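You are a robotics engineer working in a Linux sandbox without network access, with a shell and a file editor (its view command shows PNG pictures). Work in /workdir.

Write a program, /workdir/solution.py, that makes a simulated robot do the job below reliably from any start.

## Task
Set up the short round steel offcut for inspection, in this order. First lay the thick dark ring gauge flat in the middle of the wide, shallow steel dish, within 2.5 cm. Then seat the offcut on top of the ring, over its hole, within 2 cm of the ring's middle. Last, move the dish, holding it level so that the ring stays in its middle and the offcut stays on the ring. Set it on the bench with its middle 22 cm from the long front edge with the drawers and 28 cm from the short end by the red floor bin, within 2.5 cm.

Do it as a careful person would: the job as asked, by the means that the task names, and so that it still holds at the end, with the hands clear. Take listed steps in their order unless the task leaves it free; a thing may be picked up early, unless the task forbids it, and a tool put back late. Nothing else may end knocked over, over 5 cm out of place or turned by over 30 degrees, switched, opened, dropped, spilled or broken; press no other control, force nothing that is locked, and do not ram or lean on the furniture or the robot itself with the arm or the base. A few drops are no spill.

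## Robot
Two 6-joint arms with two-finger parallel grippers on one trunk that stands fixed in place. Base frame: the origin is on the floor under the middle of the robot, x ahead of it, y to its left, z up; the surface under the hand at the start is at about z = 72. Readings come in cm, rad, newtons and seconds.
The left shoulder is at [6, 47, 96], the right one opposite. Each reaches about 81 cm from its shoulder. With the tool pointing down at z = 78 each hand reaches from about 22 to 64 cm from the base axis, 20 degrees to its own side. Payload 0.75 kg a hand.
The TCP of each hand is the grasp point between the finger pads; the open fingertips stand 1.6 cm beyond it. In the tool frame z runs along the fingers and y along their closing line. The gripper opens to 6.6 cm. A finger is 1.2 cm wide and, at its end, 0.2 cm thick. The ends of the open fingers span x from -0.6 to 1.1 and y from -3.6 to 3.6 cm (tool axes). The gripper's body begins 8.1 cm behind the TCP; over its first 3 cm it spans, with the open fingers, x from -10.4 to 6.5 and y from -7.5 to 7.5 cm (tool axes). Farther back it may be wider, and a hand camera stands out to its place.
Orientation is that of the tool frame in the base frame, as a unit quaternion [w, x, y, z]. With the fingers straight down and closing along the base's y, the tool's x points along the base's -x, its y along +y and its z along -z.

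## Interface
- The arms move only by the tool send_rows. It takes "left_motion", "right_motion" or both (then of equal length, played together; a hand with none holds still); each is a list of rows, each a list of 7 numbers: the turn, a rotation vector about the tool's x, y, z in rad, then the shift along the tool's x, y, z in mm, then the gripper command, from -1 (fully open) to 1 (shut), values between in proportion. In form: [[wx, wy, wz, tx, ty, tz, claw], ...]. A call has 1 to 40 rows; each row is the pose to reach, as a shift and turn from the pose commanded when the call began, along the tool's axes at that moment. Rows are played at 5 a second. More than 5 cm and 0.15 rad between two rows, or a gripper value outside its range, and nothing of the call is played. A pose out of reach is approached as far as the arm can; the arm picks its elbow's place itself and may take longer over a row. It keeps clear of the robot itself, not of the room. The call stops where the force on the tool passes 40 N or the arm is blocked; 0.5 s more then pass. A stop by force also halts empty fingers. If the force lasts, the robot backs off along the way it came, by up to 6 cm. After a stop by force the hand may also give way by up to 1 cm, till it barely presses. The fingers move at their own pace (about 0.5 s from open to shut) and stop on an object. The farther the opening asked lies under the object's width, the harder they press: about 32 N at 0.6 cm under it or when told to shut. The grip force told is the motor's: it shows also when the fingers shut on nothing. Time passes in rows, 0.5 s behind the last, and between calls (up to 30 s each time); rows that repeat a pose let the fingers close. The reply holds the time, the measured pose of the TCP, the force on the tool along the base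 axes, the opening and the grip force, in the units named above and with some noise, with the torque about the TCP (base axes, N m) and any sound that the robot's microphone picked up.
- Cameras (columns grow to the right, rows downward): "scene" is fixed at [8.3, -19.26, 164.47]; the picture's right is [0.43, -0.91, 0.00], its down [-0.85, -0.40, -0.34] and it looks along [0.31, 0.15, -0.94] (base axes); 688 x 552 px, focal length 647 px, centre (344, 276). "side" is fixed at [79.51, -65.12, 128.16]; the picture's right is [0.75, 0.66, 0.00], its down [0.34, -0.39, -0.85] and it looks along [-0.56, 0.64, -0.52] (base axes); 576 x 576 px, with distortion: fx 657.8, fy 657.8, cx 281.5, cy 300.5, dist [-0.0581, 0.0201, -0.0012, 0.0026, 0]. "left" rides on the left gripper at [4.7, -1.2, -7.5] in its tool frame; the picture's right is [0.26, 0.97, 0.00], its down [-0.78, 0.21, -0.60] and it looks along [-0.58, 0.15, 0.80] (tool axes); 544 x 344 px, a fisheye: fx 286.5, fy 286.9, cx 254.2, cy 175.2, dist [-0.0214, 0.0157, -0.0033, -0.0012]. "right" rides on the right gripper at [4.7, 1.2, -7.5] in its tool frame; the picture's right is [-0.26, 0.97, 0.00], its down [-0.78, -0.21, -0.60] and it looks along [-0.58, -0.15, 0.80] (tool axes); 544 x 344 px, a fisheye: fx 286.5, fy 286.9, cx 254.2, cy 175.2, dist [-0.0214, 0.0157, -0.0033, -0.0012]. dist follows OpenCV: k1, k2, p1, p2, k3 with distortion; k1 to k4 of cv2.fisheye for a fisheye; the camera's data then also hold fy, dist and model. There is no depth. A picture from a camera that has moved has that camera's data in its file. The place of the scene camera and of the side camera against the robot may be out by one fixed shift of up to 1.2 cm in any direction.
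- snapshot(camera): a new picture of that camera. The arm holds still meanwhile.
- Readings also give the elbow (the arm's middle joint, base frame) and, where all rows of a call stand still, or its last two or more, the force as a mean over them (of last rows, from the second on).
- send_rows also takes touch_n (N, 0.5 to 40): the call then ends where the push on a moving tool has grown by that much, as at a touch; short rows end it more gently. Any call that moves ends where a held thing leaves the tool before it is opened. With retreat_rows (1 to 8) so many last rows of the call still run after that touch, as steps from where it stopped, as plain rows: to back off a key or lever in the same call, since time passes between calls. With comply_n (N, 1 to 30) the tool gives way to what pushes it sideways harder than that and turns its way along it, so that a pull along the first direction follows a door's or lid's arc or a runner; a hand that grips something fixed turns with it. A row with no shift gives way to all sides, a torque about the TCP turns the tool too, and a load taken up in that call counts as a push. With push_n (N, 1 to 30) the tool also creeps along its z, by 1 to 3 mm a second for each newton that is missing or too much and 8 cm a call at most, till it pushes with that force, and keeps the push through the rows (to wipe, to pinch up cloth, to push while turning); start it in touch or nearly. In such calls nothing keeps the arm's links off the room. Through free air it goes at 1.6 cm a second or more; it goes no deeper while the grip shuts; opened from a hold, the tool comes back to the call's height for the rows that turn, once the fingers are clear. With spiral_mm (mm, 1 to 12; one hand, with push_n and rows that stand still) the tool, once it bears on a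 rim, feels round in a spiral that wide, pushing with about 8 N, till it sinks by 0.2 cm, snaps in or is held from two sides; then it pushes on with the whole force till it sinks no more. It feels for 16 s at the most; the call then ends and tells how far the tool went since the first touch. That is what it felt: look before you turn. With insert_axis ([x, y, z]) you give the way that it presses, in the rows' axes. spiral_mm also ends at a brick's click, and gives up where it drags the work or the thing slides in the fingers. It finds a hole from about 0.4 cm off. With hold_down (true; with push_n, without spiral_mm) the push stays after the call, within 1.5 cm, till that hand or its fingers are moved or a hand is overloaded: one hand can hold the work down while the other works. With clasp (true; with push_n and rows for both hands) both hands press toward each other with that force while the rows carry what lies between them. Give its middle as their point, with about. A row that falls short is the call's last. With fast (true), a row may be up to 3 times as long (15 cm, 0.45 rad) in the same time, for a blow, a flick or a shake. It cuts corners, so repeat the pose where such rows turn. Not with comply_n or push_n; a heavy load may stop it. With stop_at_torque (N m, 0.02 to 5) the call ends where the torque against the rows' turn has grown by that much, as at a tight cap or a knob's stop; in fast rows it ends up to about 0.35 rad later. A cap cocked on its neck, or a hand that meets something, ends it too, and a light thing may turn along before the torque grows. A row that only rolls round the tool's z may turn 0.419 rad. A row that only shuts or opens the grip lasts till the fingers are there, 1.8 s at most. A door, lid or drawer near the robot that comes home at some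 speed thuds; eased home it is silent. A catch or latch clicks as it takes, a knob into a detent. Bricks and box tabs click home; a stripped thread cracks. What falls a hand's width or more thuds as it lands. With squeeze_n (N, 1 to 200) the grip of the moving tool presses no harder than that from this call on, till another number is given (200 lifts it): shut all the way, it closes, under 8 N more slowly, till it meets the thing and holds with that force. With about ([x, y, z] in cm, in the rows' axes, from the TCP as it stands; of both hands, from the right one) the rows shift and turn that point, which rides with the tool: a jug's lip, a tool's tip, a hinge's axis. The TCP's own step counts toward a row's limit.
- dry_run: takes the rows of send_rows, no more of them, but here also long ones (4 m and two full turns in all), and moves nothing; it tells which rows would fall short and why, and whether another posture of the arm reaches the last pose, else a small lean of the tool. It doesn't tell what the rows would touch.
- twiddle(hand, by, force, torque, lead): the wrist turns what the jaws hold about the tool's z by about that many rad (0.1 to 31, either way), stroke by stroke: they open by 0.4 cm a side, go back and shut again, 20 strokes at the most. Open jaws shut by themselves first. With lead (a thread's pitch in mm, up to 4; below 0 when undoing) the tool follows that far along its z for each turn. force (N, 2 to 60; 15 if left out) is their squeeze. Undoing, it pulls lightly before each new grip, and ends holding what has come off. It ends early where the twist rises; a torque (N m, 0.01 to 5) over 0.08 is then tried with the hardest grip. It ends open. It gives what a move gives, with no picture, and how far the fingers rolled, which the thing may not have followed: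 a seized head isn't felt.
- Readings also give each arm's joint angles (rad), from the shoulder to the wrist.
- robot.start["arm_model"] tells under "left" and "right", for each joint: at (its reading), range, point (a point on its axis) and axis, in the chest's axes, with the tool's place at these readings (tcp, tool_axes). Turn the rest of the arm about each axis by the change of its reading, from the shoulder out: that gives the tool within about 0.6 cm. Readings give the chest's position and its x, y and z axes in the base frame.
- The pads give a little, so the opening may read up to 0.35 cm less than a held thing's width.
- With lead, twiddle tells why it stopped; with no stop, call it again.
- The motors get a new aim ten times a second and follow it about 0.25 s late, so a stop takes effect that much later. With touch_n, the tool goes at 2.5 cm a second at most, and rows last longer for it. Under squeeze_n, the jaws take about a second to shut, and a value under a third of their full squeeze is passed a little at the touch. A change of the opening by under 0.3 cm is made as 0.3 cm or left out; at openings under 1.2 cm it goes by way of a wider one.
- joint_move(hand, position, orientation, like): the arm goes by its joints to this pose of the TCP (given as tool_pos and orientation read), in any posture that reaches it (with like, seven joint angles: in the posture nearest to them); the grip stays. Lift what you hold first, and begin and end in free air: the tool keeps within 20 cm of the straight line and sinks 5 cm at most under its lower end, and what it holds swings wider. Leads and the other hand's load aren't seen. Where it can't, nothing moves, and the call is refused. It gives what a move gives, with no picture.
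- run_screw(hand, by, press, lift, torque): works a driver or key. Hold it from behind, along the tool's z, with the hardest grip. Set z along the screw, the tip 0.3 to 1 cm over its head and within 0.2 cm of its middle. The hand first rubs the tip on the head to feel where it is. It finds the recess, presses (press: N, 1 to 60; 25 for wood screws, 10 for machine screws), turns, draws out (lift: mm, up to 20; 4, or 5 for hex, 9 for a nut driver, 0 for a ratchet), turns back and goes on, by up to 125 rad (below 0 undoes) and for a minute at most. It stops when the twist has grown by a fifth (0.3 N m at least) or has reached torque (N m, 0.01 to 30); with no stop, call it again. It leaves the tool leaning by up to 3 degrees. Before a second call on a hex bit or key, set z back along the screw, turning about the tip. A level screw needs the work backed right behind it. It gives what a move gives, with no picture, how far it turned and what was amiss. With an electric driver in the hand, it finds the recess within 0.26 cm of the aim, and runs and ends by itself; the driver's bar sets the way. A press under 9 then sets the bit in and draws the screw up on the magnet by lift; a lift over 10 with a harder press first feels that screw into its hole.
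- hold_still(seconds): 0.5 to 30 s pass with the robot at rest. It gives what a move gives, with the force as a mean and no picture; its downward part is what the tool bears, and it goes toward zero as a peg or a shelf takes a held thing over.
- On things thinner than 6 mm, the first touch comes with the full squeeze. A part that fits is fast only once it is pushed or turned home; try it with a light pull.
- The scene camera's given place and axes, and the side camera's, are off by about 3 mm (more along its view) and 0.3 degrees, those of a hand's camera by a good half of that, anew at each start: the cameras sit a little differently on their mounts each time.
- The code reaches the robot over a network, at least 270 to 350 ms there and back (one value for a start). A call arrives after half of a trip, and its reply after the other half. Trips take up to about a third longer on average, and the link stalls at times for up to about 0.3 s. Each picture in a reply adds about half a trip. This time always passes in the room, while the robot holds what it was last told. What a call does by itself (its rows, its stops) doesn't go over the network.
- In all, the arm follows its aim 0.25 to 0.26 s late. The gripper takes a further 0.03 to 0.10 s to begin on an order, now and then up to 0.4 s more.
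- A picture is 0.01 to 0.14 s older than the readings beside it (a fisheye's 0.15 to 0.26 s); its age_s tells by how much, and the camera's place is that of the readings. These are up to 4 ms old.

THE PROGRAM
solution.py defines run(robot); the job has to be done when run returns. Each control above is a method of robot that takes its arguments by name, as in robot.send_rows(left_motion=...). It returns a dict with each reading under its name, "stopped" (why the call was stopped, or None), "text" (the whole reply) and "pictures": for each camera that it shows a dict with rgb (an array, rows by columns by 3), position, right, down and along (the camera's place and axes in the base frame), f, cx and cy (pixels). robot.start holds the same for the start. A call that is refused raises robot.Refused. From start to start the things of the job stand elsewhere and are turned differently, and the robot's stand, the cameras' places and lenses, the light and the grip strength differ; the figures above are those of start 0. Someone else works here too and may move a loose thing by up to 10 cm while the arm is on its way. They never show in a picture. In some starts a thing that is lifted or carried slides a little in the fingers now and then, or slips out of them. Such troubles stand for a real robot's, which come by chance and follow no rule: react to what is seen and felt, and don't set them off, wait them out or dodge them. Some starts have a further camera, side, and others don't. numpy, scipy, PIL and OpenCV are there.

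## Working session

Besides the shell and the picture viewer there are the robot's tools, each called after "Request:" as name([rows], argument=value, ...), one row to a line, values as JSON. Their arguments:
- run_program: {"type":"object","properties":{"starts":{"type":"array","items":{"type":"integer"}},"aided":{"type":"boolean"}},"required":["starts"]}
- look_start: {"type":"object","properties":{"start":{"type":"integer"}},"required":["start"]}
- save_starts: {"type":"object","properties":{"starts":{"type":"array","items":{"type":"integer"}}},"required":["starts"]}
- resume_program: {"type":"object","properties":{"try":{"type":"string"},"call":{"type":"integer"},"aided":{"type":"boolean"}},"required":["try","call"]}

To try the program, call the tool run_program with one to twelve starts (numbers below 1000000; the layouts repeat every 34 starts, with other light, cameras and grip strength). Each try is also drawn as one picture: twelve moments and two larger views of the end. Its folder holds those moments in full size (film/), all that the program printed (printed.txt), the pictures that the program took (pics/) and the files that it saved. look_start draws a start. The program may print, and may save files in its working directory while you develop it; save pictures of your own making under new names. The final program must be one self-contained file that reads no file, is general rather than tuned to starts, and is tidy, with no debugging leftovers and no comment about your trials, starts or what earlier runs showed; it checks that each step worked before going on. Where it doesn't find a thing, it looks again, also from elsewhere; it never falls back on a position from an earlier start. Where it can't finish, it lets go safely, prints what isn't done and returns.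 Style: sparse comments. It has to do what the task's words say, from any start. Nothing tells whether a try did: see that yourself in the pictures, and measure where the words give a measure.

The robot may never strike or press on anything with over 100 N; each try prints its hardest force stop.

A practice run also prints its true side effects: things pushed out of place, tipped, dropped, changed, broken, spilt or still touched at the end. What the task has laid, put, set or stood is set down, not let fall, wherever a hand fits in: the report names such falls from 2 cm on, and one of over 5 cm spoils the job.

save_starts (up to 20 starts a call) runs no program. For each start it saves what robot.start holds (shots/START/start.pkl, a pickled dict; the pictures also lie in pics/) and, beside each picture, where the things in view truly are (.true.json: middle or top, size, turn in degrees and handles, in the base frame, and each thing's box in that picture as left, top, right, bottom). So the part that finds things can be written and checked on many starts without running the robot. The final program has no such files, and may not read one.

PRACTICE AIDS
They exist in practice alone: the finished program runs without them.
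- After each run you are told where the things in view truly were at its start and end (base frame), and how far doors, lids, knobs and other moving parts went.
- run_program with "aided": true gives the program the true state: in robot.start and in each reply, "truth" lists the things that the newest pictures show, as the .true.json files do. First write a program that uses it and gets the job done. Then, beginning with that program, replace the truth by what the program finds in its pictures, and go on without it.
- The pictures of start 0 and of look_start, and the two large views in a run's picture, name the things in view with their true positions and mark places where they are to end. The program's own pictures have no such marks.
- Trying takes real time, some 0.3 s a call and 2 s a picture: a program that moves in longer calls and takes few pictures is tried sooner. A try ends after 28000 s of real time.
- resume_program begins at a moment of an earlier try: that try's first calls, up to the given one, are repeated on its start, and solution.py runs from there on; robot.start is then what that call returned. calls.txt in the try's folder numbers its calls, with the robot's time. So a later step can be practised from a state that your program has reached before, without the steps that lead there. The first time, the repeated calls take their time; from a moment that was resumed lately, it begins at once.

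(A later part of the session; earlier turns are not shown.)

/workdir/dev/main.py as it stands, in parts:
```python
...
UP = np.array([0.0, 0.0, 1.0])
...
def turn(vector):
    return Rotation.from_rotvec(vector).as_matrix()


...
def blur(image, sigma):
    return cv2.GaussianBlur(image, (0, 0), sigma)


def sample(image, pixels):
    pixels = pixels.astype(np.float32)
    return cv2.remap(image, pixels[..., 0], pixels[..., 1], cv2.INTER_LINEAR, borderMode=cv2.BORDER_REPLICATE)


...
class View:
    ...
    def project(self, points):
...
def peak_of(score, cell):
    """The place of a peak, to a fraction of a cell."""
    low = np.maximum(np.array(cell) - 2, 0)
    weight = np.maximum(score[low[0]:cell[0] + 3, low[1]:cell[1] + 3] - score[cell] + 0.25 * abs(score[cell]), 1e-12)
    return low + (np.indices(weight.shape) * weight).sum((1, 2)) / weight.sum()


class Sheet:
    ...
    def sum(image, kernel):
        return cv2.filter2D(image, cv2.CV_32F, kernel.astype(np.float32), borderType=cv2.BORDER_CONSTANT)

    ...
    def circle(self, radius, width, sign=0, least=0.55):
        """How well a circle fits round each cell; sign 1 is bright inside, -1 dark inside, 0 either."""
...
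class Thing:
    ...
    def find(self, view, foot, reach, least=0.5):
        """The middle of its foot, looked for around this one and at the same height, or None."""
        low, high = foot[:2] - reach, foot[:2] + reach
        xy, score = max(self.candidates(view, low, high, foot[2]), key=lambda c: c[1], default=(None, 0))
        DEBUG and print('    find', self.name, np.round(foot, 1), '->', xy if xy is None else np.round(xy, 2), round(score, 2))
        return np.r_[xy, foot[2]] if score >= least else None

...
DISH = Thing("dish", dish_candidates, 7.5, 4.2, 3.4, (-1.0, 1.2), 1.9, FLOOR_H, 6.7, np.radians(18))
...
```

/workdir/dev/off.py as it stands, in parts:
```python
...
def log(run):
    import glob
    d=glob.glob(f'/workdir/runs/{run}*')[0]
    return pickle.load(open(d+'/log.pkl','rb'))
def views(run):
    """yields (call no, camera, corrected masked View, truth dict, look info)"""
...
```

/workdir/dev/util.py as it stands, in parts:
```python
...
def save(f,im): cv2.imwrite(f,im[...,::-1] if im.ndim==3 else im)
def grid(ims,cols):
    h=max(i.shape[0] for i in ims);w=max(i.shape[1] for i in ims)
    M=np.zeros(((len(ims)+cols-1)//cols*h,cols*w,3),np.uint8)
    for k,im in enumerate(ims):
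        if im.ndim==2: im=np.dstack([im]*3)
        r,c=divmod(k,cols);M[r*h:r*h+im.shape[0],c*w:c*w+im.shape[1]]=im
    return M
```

Request:
resume_program(try="runs/009_start7", call=72, aided=true)

```text
start 7: the program ran to its end; ended at 303 s after 70 calls; force stops 0; side effects: none; picture: runs/012_start7/film.png
truly, at the start (base frame, cm): thread ring gauge middle [37.7, -13.9, 73.2], turned -179.0 degrees; steel parts dish middle [29.8, -31.5, 74.1], turned 163.0 degrees; steel offcut middle [30.2, -16.8, 72.7], turned -12.0 degrees; steel bench top top [49.0, -60.0, 72.0], turned -180.0 degrees; bolt middle [49.0, -9.8, 72.9], turned 180.0 degrees; green start button middle [61.6, -41.0, 79.1], slid to -0.0 (shut 0.0, open 0.4); outfeed switch middle [61.6, -34.0, 79.7], turned to 0.0 degrees (shut 0.0, open 60.0); black stop button middle [61.6, -47.5, 79.1], slid to -0.0 (shut 0.0, open 0.4); infeed switch middle [61.6, -27.0, 79.7], turned to 0.0 degrees (shut 0.0, open 60.0); blue reset button middle [61.6, -54.0, 79.1], slid to -0.0 (shut 0.0, open 0.4); red emergency stop middle [63.0, -61.3, 80.9], slid to 0.0 (shut 0.0, open 0.6); bronze drive nut middle [65.0, -2.0, 74.0], turned -160.0 degrees; white jog dies button middle [71.5, -41.0, 79.1], slid to -0.0 (shut 0.0, open 0.4); work lamp switch middle [71.5, -34.0, 79.7], turned to 60.0 degrees (shut 0.0, open 60.0); grey jog pusher button middle [71.5, -47.5, 79.1], slid to -0.0 (shut 0.0, open 0.4); bronze drive nut middle [66.0, 7.0, 74.0], turned -140.0 degrees
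truly, at the end (base frame, cm): thread ring gauge middle [29.9, -31.7, 74.6], turned 177.0 degrees; steel parts dish middle [29.7, -31.7, 74.1], turned 171.0 degrees; steel offcut middle [30.0, -31.6, 76.5], turned -21.0 degrees; steel bench top top [49.0, -60.0, 72.0], turned -180.0 degrees; red emergency stop middle [63.0, -61.3, 80.9], slid to 0.0 (shut 0.0, open 0.6); blue reset button middle [61.6, -54.0, 79.1], slid to -0.0 (shut 0.0, open 0.4); black stop button middle [61.6, -47.5, 79.1], slid to -0.0 (shut 0.0, open 0.4); green start button middle [61.6, -41.0, 79.1], slid to -0.0 (shut 0.0, open 0.4); yellow zero button middle [71.5, -54.0, 79.1], slid to -0.0 (shut 0.0, open 0.4); outfeed switch middle [61.6, -34.0, 79.7], turned to 0.0 degrees (shut 0.0, open 60.0); grey jog pusher button middle [71.5, -47.5, 79.1], slid to -0.0 (shut 0.0, open 0.4); white jog dies button middle [71.5, -41.0, 79.1], slid to -0.0 (shut 0.0, open 0.4)
truly, parts that move: green start button slides from 0 (shut) to 4 (open) mm: -0 at the start, -0 to -0 on the way, -0 at the end; outfeed switch turns from 0 (shut) to 60 (open) degrees: 0 at the start, 0 to 0 on the way, 0 at the end; black stop button slides from 0 (shut) to 4 (open) mm: -0 at the start, -0 to -0 on the way, -0 at the end; infeed switch turns from 0 (shut) to 60 (open) degrees: 0 at the start, 0 to 0 on the way, 0 at the end; blue reset button slides from 0 (shut) to 4 (open) mm: -0 at the start, -0 to -0 on the way, -0 at the end; red emergency stop slides from 0 (shut) to 6 (open) mm: 0 at the start, 0 to 0 on the way, 0 at the end; white jog dies button slides from 0 (shut) to 4 (open) mm: -0 at the start, -0 to -0 on the way, -0 at the end; work lamp switch turns from 0 (shut) to 60 (open) degrees: 60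 at the start, 60 to 60 on the way, 60 at the end
.6, -31.3, 72.0], 'ring': [30.8, -31.3, 73.4], 'offcut': [30.7, -31.2, 75.9]}
route right dish [ 30.6 -31.3  72. ] [ 30.6 -31.3  72. ] [[18.0, 0.0, 18.0], [18.0, 0.0, 18.0]] 0.8
gripped dish 0.38
gripped 1.9 dish ([29.8, -31.5, 74.1], 0) offcut ([30.1, -31.4, 76.5], 11) 0.38 [ 32.6 -38.   75.3] [16.7 -0.3 17.9]
up dish ([29.0, -31.7, 76.9], 3) offcut ([29.3, -31.5, 79.2], 11) 0.27 [ 32.5 -38.   78.4] [16.  -0.9 17.9]
5 s dish ([28.9, -31.7, 76.9], 3) offcut ([29.2, -31.5, 79.3], 11) 0.27 [ 32.5 -38.   78.4] [16.  -1.1 17.9]
20 s dish ([29.0, -31.7, 77.0], 3) offcut ([29.3, -31.5, 79.4], 11) 0.27 [ 32.5 -37.9  78.4] [16.3 -1.5 17.8]
leaned dish ([29.5, -32.0, 76.8], 3) offcut ([29.8, -32.0, 79.2], 13) 0.27 [ 32.9 -38.3  77.6] [16.1 -1.1 23.1]
moved dish ([29.2, -20.2, 76.7], 3) offcut ([29.6, -20.1, 79.0], 11) 0.27 [ 32.7 -26.5  77.4] [16.  -2.  22.9]
moved dish ([29.1, -31.6, 76.0], 1) offcut ([29.5, -31.4, 78.4], 10) 0.34 [ 32.6 -38.   77.5] [16.7 -1.6 23.9]
low dish ([29.4, -31.7, 74.2], 2) offcut ([29.7, -31.5, 76.6], 11) 0.26 [ 32.9 -38.   76. ] [16.  -1.2 17.9]
down dish ([29.4, -31.7, 74.1], 0) offcut ([29.8, -31.6, 76.5], 10) 3.45 [ 33.  -39.6  80.1] [16.3 -0.1 18.6]
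survey {'dish': [30.2, -31.5, 72.0], 'ring': [30.4, -31.5, 73.4], 'offcut': [30.3, -31.4, 75.9]}
route right dish [ 30.2 -31.5  72. ] [ 30.2 -31.5  72. ] [[18.0, 0.0, 18.0], [18.0, 0.0, 18.0]] 1.1
gripped dish 0.26
gripped 1.5 dish ([29.4, -31.9, 74.1], 0) offcut ([29.8, -31.7, 76.5], 10) 0.26 [ 32.  -38.3  75.1] [17.6 -0.1 18.3]
up dish ([29.2, -31.8, 76.1], 9) offcut ([29.5, -31.4, 78.5], 11) 0.38 [ 31.9 -38.2  78.2] [17.5 -0.7 18.3]
5 s dish ([29.1, -31.8, 76.2], 9) offcut ([29.4, -31.3, 78.5], 11) 0.38 [ 31.9 -38.2  78.2] [17.5 -0.7 18.3]
20 s dish ([29.2, -31.7, 76.3], 9) offcut ([29.4, -31.3, 78.6], 11) 0.38 [ 31.9 -38.2  78.3] [17.5 -0.7 18.3]
leaned dish ([29.7, -32.1, 76.0], 3) offcut ([30.0, -31.9, 78.4], 10) 0.38 [ 32.3 -38.6  77.5] [17.3 -0.1 23.9]
moved dish ([29.3, -20.3, 75.8], 3) offcut ([29.7, -20.0, 78.2], 9) 0.38 [ 32.1 -26.8  77.2] [17.5 -1.  23.7]
moved dish ([29.3, -31.9, 76.1], 3) offcut ([29.7, -31.7, 78.4], 9) 0.38 [ 32.1 -38.4  77.5] [18.4 -0.8 24.3]
low dish ([29.7, -31.8, 74.2], 2) offcut ([30.0, -31.7, 76.6], 10) 0.26 [ 32.3 -38.3  75.7] [16.9 -0.4 18.2]
down dish ([29.7, -31.7, 74.1], 0) offcut ([30.0, -31.6, 76.5], 10) 3.34 [ 32.5 -39.6  79.8] [16.9 -0.1 18.5]
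survey {'dish': [30.5, -31.5, 72.0], 'ring': [30.7, -31.5, 73.4], 'offcut': [30.6, -31.5, 75.9]}
```

```bash
cd /workdir/dev; cat > t11.py <<'E'
from off import *
from main import *
import time
CIRC=[(7.45,4.05),(6.3,1.45)]
def fit_dish(view, foot, normal, circles):
    angles = np.linspace(0, 2*np.pi, 72, endpoint=False)
    out = np.stack([np.cos(angles), np.sin(angles), 0*angles], -1)
    model = np.concatenate([r*out + z*UP for r, z in circles])
    pixels = view.project(foot + model)
    seen = sample(view.free, pixels[None])[0] > 0.99
    along = view.project(foot + model + 0.05*np.cross(UP, model)/7) - pixels
    across = (along[:, ::-1]*(1,-1)/np.linalg.norm(along,axis=1,keepdims=True))[seen]
    model = model[seen]
    random = np.random.default_rng(0)
    mean, cov = np.r_[0,0,0,normal[:2]], np.diag([0.5,0.5,0.5,0.08,0.08])**2
    gy, gx = np.gradient(view.grey)
    for width in (6, 4, 3, 2, 1.5, 1, 0.7, 0.7):
        poses = random.multivariate_normal(mean, cov, 1000)
        spin = np.c_[-poses[:,4], poses[:,3], 0*poses[:,3]]
        px = view.project(foot + poses[:,None,:3] + model @ turn(spin).transpose(0,2,1))
        e = (gx**2+gy**2+0.04**2)
        T = blur(np.dstack([gx*gx/e, 2*gx*gy/e, gy*gy/e])*view.free[...,None], width)
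        s = (sample(T, px)*np.c_[across[:,0]**2, across[:,0]*across[:,1], across[:,1]**2]).sum(2).mean(1)
        best = poses[np.argsort(-s)[:60]]
        mean, cov = best.mean(0), 1.5*np.cov(best.T)
    return foot+mean[:3], np.r_[mean[3:],1]/np.hypot(1,np.hypot(*mean[3:])), s.max(), seen.mean()
if __name__=='__main__':
  ims=[]
  for run in ('009','012'):
   for n,c,v,T,i in views(run):
    if c=='right' and i['opening']<0.6:
        p=np.array(T['dish']['centre'])+[0.72,0.15,-2.1]
        res=[]
        for circ in ([(7.45,4.05),(6.3,1.45)],[(7.3,4.2),(6.3,1.45)],[(7.5,4.0),(6.2,1.45)]):
            t=time.time();f,nn,s,sn=fit_dish(v,p+(0.3,-0.3,0.4),UP,circ)
            res.append('%s %s %.2f'%(np.round(f-p,1),np.round(np.degrees(nn[:2]),1),s))
            if circ[0][0]==7.45:
                im=v.rgb.astype(np.uint8).copy()
                a=np.linspace(0,6.28,72)
                for r,z in circ:
                    P=f+np.c_[r*np.cos(a),r*np.sin(a),z+0*a]@turn([-nn[1],nn[0],0]).T
                    for q in v.project(P): cv2.circle(im,tuple(int(x) for x in q),1,(255,0,0),-1)
                ims.append(im[:260,200:])
        print(run,n,T['dish']['tilt'],' | '.join(res),round(time.time()-t,2))
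  save('m1.png',grid(ims[::2][:12],4))
E
python3 t11.py
```

```text
009 84 5 [ 0.2  0.2 -0.7] [8.5 0.1] 0.62 | [-0.   0.7 -1.3] [ 6.2 -2.6] 0.62 | [ 0.1 -0.2 -0.2] [8.5 2.7] 0.61 0.08
009 88 8 [ 0.2 -0.   0.6] [1.6 6.4] 0.64 | [0.4 0.2 0. ] [1.5 3. ] 0.66 | [ 0.1 -0.3  1. ] [3.7 7. ] 0.63 0.07
009 92 5 [-0.3  0.2  0.1] [7.8 2.7] 0.60 | [0.2 0.3 0.2] [0.9 1.7] 0.66 | [-0.5 -0.1  0.6] [9.5 4.1] 0.58 0.08
009 95 5 [-0.3  0.2  0.3] [6.8 2.9] 0.60 | [0.2 0.2 0.3] [0.7 1.4] 0.64 | [-0.5 -0.3  0.8] [9.  4.6] 0.59 0.08
009 98 6 [ 0.3  0.8 -0.6] [ 7.3 -1.4] 0.61 | [0.3 0.3 0.3] [1.1 2.4] 0.66 | [-0.2  0.3  0.2] [7.4 3.6] 0.57 0.06
009 101 7 [ 0.   0.7 -0.5] [6.7 0.8] 0.60 | [0.4 0.2 0.1] [0.7 2.7] 0.66 | [-0.3  0.1  0.2] [7.9 4.4] 0.58 0.07
009 105 2 [-0.3  0.1  0.3] [7.2 0.9] 0.59 | [-0.1  0.5 -0.3] [ 6.5 -2.8] 0.60 | [ 0.2  1.  -0.6] [ 5.9 -4.9] 0.61 0.06
012 11 0 [-0.2  0.  -0.5] [5.  0.2] 0.61 | [-0.1 -0.9  0.3] [6.6 5.1] 0.59 | [-0.5 -0.5  0.2] [4.6 4.3] 0.57 0.07
012 14 3 [ 0.3 -0.4  0.2] [-1.1  4.1] 0.64 | [ 0.3  0.  -0.4] [-0.7  0.2] 0.67 | [ 0.3 -0.4 -0.2] [ 0.1 -2.4] 0.56 0.06
012 16 3 [ 0.3 -0.4  0.2] [-1.1  4.5] 0.65 | [ 0.3  0.1 -0.5] [-1.4  0. ] 0.69 | [ 0.5 -0.5 -0.2] [ 1.4 -2.7] 0.57 0.07
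012 18 3 [ 0.2 -0.3  0.2] [-0.9  4.6] 0.63 | [ 0.3  0.1 -0.5] [-0.5  0.4] 0.67 | [ 0.3 -0.3 -0.3] [ 0.3 -2.6] 0.56 0.07
012 20 3 [-0.2  0.1 -0.5] [ 5.7 -1.2] 0.61 | [ 0.  -0.7  0. ] [1.7 3.1] 0.59 | [-0.5 -0.4  0.2] [5.3 2.7] 0.59 0.06
012 22 3 [-0.2  0.1 -0.6] [ 5.9 -0.9] 0.61 | [-0.3  0.4 -1. ] [ 6.2 -3.4] 0.60 | [-0.3 -0.4  0. ] [5.9 2.9] 0.57 0.08
012 24 1 [-0.3 -0.2 -0.3] [5.9 3.2] 0.60 | [-0.3  0.3 -0.9] [ 6.5 -0.5] 0.62 | [-0.2  0.3 -0.7] [6.2 0.8] 0.62 0.06
012 26 2 [ 0.2 -0.2  0.1] [-0.3  3.5] 0.67 | [ 0.3 -0.  -0.3] [0.4 0.7] 0.69 | [ 0.3 -0.4 -0.2] [ 0.6 -1.8] 0.58 0.08
012 28 0 [ 0.2 -0.2  0.1] [1.1 1.6] 0.66 | [ 0.3  0.  -0.4] [ 1.5 -1.1] 0.69 | [ 0.  -0.7  0.7] [1.1 5.6] 0.60 0.07
012 47 0 [-0.1  0.2 -0.7] [ 6.3 -1.4] 0.61 | [-0.2 -0.7  0.1] [6.9 3.9] 0.59 | [-0.2  0.1 -1.1] [ 8.4 -7.4] 0.57 0.06
012 50 9 [ 0.1  0.6 -1.4] [4.  3.8] 0.64 | [ 0.2  0.6 -1.3] [2.8 2.6] 0.62 | [-0.2 -0.4 -0.2] [ 2.7 10.4] 0.59 0.06
012 52 9 [ 0.1  0.6 -1.4] [4.5 4.1] 0.64 | [ 0.1  0.7 -1.6] [4.2 2.5] 0.63 | [-0.1 -0.3 -0.3] [ 2.9 10. ] 0.58 0.06
012 54 9 [ 0.1  0.7 -1.5] [4.  3.7] 0.63 | [ 0.1  0.7 -1.6] [4.6 2.3] 0.62 | [-0.4 -0.4 -0.3] [4.7 9.8] 0.58 0.06
012 56 3 [-0.   1.  -1.4] [ 5.  -1.7] 0.71 | [-0.1  1.  -1.5] [ 4.9 -2.7] 0.70 | [-0.1  0.6 -0.9] [5.  0.4] 0.67 0.06
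012 58 3 [-0.2  1.  -1.4] [ 3.9 -0.9] 0.69 | [-0.3  1.1 -1.6] [ 4.1 -2.4] 0.69 | [-0.2  0.2 -0.6] [4.9 3.5] 0.63 0.06
012 60 3 [-0.1  0.9 -1.3] [ 5.  -1.1] 0.70 | [-0.2  1.  -1.5] [ 5.5 -2.7] 0.70 | [ 0.   0.4 -0.8] [6.3 1.7] 0.66 0.07
012 62 2 [-0.2 -0.9  0.5] [4.1 7.5] 0.56 | [-0.2 -0.6 -0. ] [5.6 4.4] 0.59 | [-0.3 -0.2 -0.1] [4.9 3.6] 0.59 0.08
012 64 0 [-0.2 -1.   0.8] [4.1 7.3] 0.55 | [-0.5 -0.7  0.2] [5.8 4.1] 0.58 | [-0.2  0.2 -1. ] [ 9.1 -7.4] 0.57 0.07
```

View /workdir/dev/m1.png

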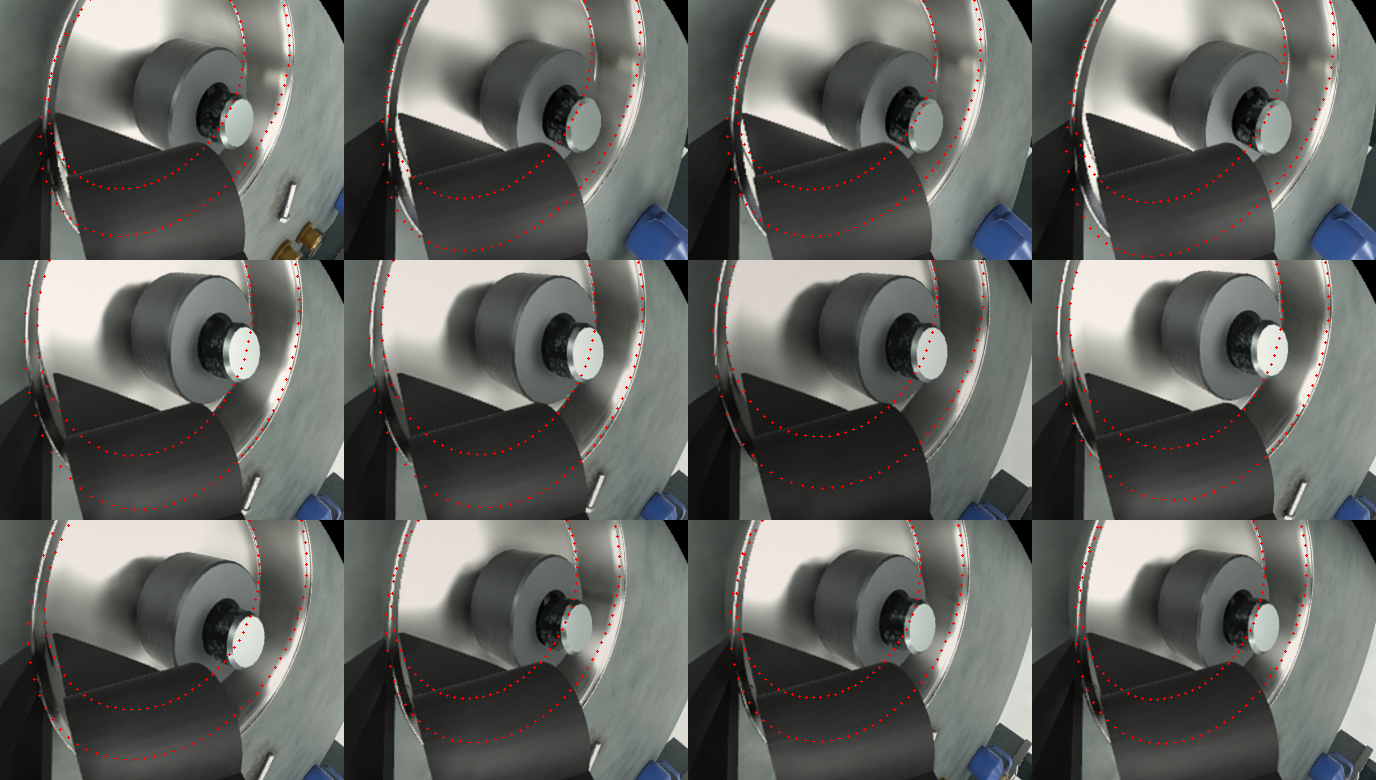

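```bash
cd /workdir/dev; cat > t12.py <<'E'
from off import *
from main import *
import time
def toolview(v,i):
    # camera in tool axes
    R=turn(i['error'][:3])@i['axes']; p=i['place']+i['error'][3:]
    return R,p
def detail(v):
    return np.tanh((blur(v.grey,1.0)-blur(v.grey,4))/0.1)
def track(ref,Rr,pr,ringtop,v,R,p):
    g=np.mgrid[-3.2:3.2:0.2,-3.2:3.2:0.2].reshape(2,-1).T
    P=ringtop+np.c_[g,0*g[:,0]][np.hypot(*g.T)<3.2]
    px=ref.project(P)[None]
    ok=sample(ref.free,px)[0]>0.99
    a=sample(detail(ref),px)[0][ok]; Q=(P[ok]-pr)@Rr-(0,0,0.3)
    th,ps=np.radians(np.mgrid[-20:20.1:1,-14:14.1:1])
    spins=turn(np.c_[th.ravel(),0*th.ravel(),ps.ravel()])
    px=v.project(p+(Q@spins.transpose(0,2,1)+(0,0,0.3))@R.T)
    b=sample(detail(v),px)*sample(v.free,px)
    s=(b@a/np.sqrt((b*b).sum(1)*(a@a)+1e-6)).reshape(th.shape)
    c=peak_of(s,np.unravel_index(s.argmax(),s.shape))
    return np.radians([c[0]-20,0,c[1]-14]),s.max()
for run,refs in (('009',[81]),('012',[11,47])):
   ref=None
   for n,c,v,T,i in views(run):
    if n in refs:
        ref=v;Rr,pr=toolview(v,i); rt=np.array(T['gauge']['centre'])+[0.72,0.15,1.2]; up=UP@Rr
        d=np.array(T['dish']['centre'])+[0.72,0.15,-2.1]
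        M.DEBUG=1; f=DISH.find(v,d,2,0.3); M.DEBUG=0; at=(d-pr)@Rr
    if ref is not None and c=='right' and i['opening']<0.6:
        R,p=toolview(v,i);t=time.time()
        w,s=track(ref,Rr,pr,rt,v,R,p)
        nn=R@turn(w)@up; f=p+R@(turn(w)@(at-(0,0,.3))+(0,0,.3))
        print(run,n,T['dish']['tilt'],np.round(np.degrees(w),1),'tilt',np.round(np.degrees(nn[:2]),1),round(s,2),np.round(f-(np.array(T['dish']['centre'])+[0.72,0.15,-2.1]),1),round(time.time()-t,2))
E
python3 t12.py
```

```text
    find dish [ 30.5 -31.4  72. ] -> [ 30.51 -31.43] 0.58
009 84 5 [2.6 0.  4.9] tilt [2.1 2.7] 0.71 [-0.1 -0.1  0.2] 0.1
009 88 8 [2.9 0.  4.9] tilt [3.1 3.6] 0.51 [0.  0.4 0.2] 0.05
009 92 5 [1.5 0.  5.3] tilt [3.1 1.9] 0.53 [0.  0.5 0.1] 0.05
009 95 5 [1. 0. 6.] tilt [3.1 1.3] 0.57 [0.  0.5 0.1] 0.04
009 98 6 [1.5 0.  5.8] tilt [3. 2.] 0.53 [0.  0.5 0.3] 0.05
009 101 7 [3.2 0.  5. ] tilt [3. 3.] 0.51 [-0.   0.4  0.2] 0.05
009 105 2 [0.4 0.  5.6] tilt [ 2.2 -0.3] 0.57 [0.2 0.6 0.1] 0.05
    find dish [ 30.5 -31.4  72. ] -> [ 30.6  -31.57] 0.41
012 11 0 [0. 0. 0.] tilt [0. 0.] 1.0 [ 0. -0. -0.] 0.07
012 14 3 [ 2.2  0.  -5.2] tilt [-1.6  1.7] 0.86 [ 0.2 -0.1 -0. ] 0.08
012 16 3 [ 2.  0. -6.] tilt [-1.5  1.5] 0.88 [ 0.3 -0.1  0. ] 0.08
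012 18 3 [ 1.3  0.  -5.2] tilt [-0.8  1.2] 0.8 [ 0.2  0.  -0. ] 0.07
012 20 3 [ 2.5  0.  -5.4] tilt [-0.1 -3. ] 0.8 [ 0.   0.2 -0.1] 0.06
012 22 3 [ 2.6  0.  -4.9] tilt [ 0.8 -2.4] 0.83 [ 0.2  0.2 -0.2] 0.07
012 24 1 [ 8.   0.  -5.3] tilt [-1.1  1.6] 0.76 [ 0.2 -0.2  0.1] 0.08
012 26 2 [ 3.7  0.  -5.8] tilt [-2.   3.1] 0.79 [ 0.2 -0.2  0.1] 0.08
012 28 0 [ 2.1  0.  -5.9] tilt [-2.4  1.4] 0.73 [ 0.4 -0.1 -0. ] 0.07
    find dish [ 30.1 -31.8  72. ] -> [ 30.35 -31.88] 0.37
012 47 0 [0. 0. 0.] tilt [-0.  0.] 1.0 [ 0. -0. -0.] 0.06
012 50 9 [ 6.9  0.  -1.1] tilt [-1.8  6.6] 0.63 [ 0.  -0.4  0.3] 0.07
012 52 9 [ 6.3  0.  -1.4] tilt [-1.8  6. ] 0.57 [ 0.1 -0.3  0.3] 0.09
012 54 9 [ 5.   0.  -1.4] tilt [-1.5  4.8] 0.55 [-0.  -0.3  0.4] 0.07
012 56 3 [ 7.6  0.  -1. ] tilt [-1.   1.9] 0.61 [-0.1 -0.2  0.3] 0.07
012 58 3 [ 7.2  0.  -1.2] tilt [-0.1  1.9] 0.62 [ 0.  -0.2  0.2] 0.07
012 60 3 [ 7.9  0.  -0.7] tilt [-0.1  1.9] 0.61 [-0.  -0.2  0.2] 0.05
012 62 2 [ 2.6  0.  -0.8] tilt [-0.7  2.5] 0.84 [-0.  -0.2  0.2] 0.05
012 64 0 [ 1.1  0.  -0.6] tilt [-0.8  0.6] 0.86 [ 0.  -0.   0.1] 0.05
```

```bash
cd /workdir/dev; sed -e 's/(0,0,0.3)/(0,0,1.6)/g; s/(0,0,.3)/(0,0,1.6)/g' t12.py > t13.py; python3 t13.py | grep "^012" | cut -c1-70; cat > band.py <<'E'
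from off import *
import sys
F=[e[1] for r in sys.argv[1:] for e in log(r) if e[0]=='follow']
for j in (0,1,3,4,5,6):
    rev=[];same=[];long_=[]
    for side,n,first,held,slack,lead,now in F:
        want=held[j]-first[j]
        if abs(want)<0.0016: continue
        over=np.degrees((now[j]-held[j])*np.sign(lead[j]))
        (long_ if n>3 else rev if lead[j]*slack[j]<0 else same).append(over)
    f=lambda x:'%d: %.2f±%.2f'%(len(x),np.median(x),np.std(x)) if x else '-'
    print('joint',j,'overshoot on reversal',f(rev),'| same way',f(same),'| long',f(long_))
E
python3 band.py 012
```

```text
012 11 0 [0. 0. 0.] tilt [0. 0.] 1.0 [ 0. -0. -0.] 0.06
012 14 3 [ 2.6  0.  -5. ] tilt [-1.7  2.1] 0.91 [ 0.2 -0.1 -0. ] 0.05
012 16 3 [ 2.5  0.  -5.8] tilt [-1.6  2. ] 0.87 [ 0.3 -0.1 -0. ] 0.06
012 18 3 [ 1.6  0.  -5. ] tilt [-0.8  1.4] 0.85 [ 0.2  0.  -0. ] 0.05
012 20 3 [ 3.3  0.  -5.2] tilt [-0.2 -2.2] 0.88 [ 0.   0.2 -0.2] 0.06
012 22 3 [ 3.2  0.  -4.8] tilt [ 0.7 -1.7] 0.89 [ 0.2  0.2 -0.2] 0.06
012 24 1 [ 9.7  0.  -4.7] tilt [-1.5  3.3] 0.7 [ 0.2 -0.1 -0. ] 0.06
012 26 2 [ 5.   0.  -5.4] tilt [-2.3  4.4] 0.7 [ 0.3 -0.2 -0. ] 0.06
012 28 0 [ 2.7  0.  -5.7] tilt [-2.5  2. ] 0.69 [ 0.4 -0.1 -0.1] 0.05
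012 47 0 [0. 0. 0.] tilt [-0.  0.] 1.0 [ 0. -0. -0.] 0.05
012 50 9 [ 9.2  0.  -0.3] tilt [-2.2  8.9] 0.61 [ 0.1 -0.3  0.1] 0.08
012 52 9 [ 8.4  0.  -0.7] tilt [-2.1  8.1] 0.61 [ 0.1 -0.3  0.1] 0.07
012 54 9 [ 6.9  0.  -0.9] tilt [-1.8  6.6] 0.62 [ 0.  -0.3  0.2] 0.07
012 56 3 [10.1  0.  -0.2] tilt [-1.4  4.3] 0.62 [-0.  -0.1  0. ] 0.08
012 58 3 [ 9.6  0.  -0.4] tilt [-0.5  4.2] 0.6 [ 0.1 -0.1  0. ] 0.07
012 60 3 [10.   0.  -0.1] tilt [-0.6  4. ] 0.6 [-0.  -0.1 -0. ] 0.07
012 62 2 [ 3.   0.  -0.6] tilt [-0.8  3. ] 0.83 [-0.  -0.1  0.1] 0.07
012 64 0 [ 1.3  0.  -0.5] tilt [-0.9  0.8] 0.84 [ 0.  -0.   0.1] 0.06
joint 0 overshoot on reversal 3: 0.04±0.20 | same way 9: 0.08±0.18 | long 17: -0.11±0.23
joint 1 overshoot on reversal 2: 0.14±0.15 | same way 10: 0.04±0.40 | long 19: -0.03±0.36
joint 3 overshoot on reversal - | same way 8: -0.12±0.22 | long 19: -0.13±0.20
joint 4 overshoot on reversal 6: 0.05±0.36 | same way 7: 0.05±0.29 | long 19: -0.31±0.48
joint 5 overshoot on reversal 1: 0.41±0.00 | same way 10: 0.00±0.29 | long 19: -0.10±0.37
joint 6 overshoot on reversal 4: 0.03±0.42 | same way 8: -0.07±0.33 | long 19: 0.11±0.65
```

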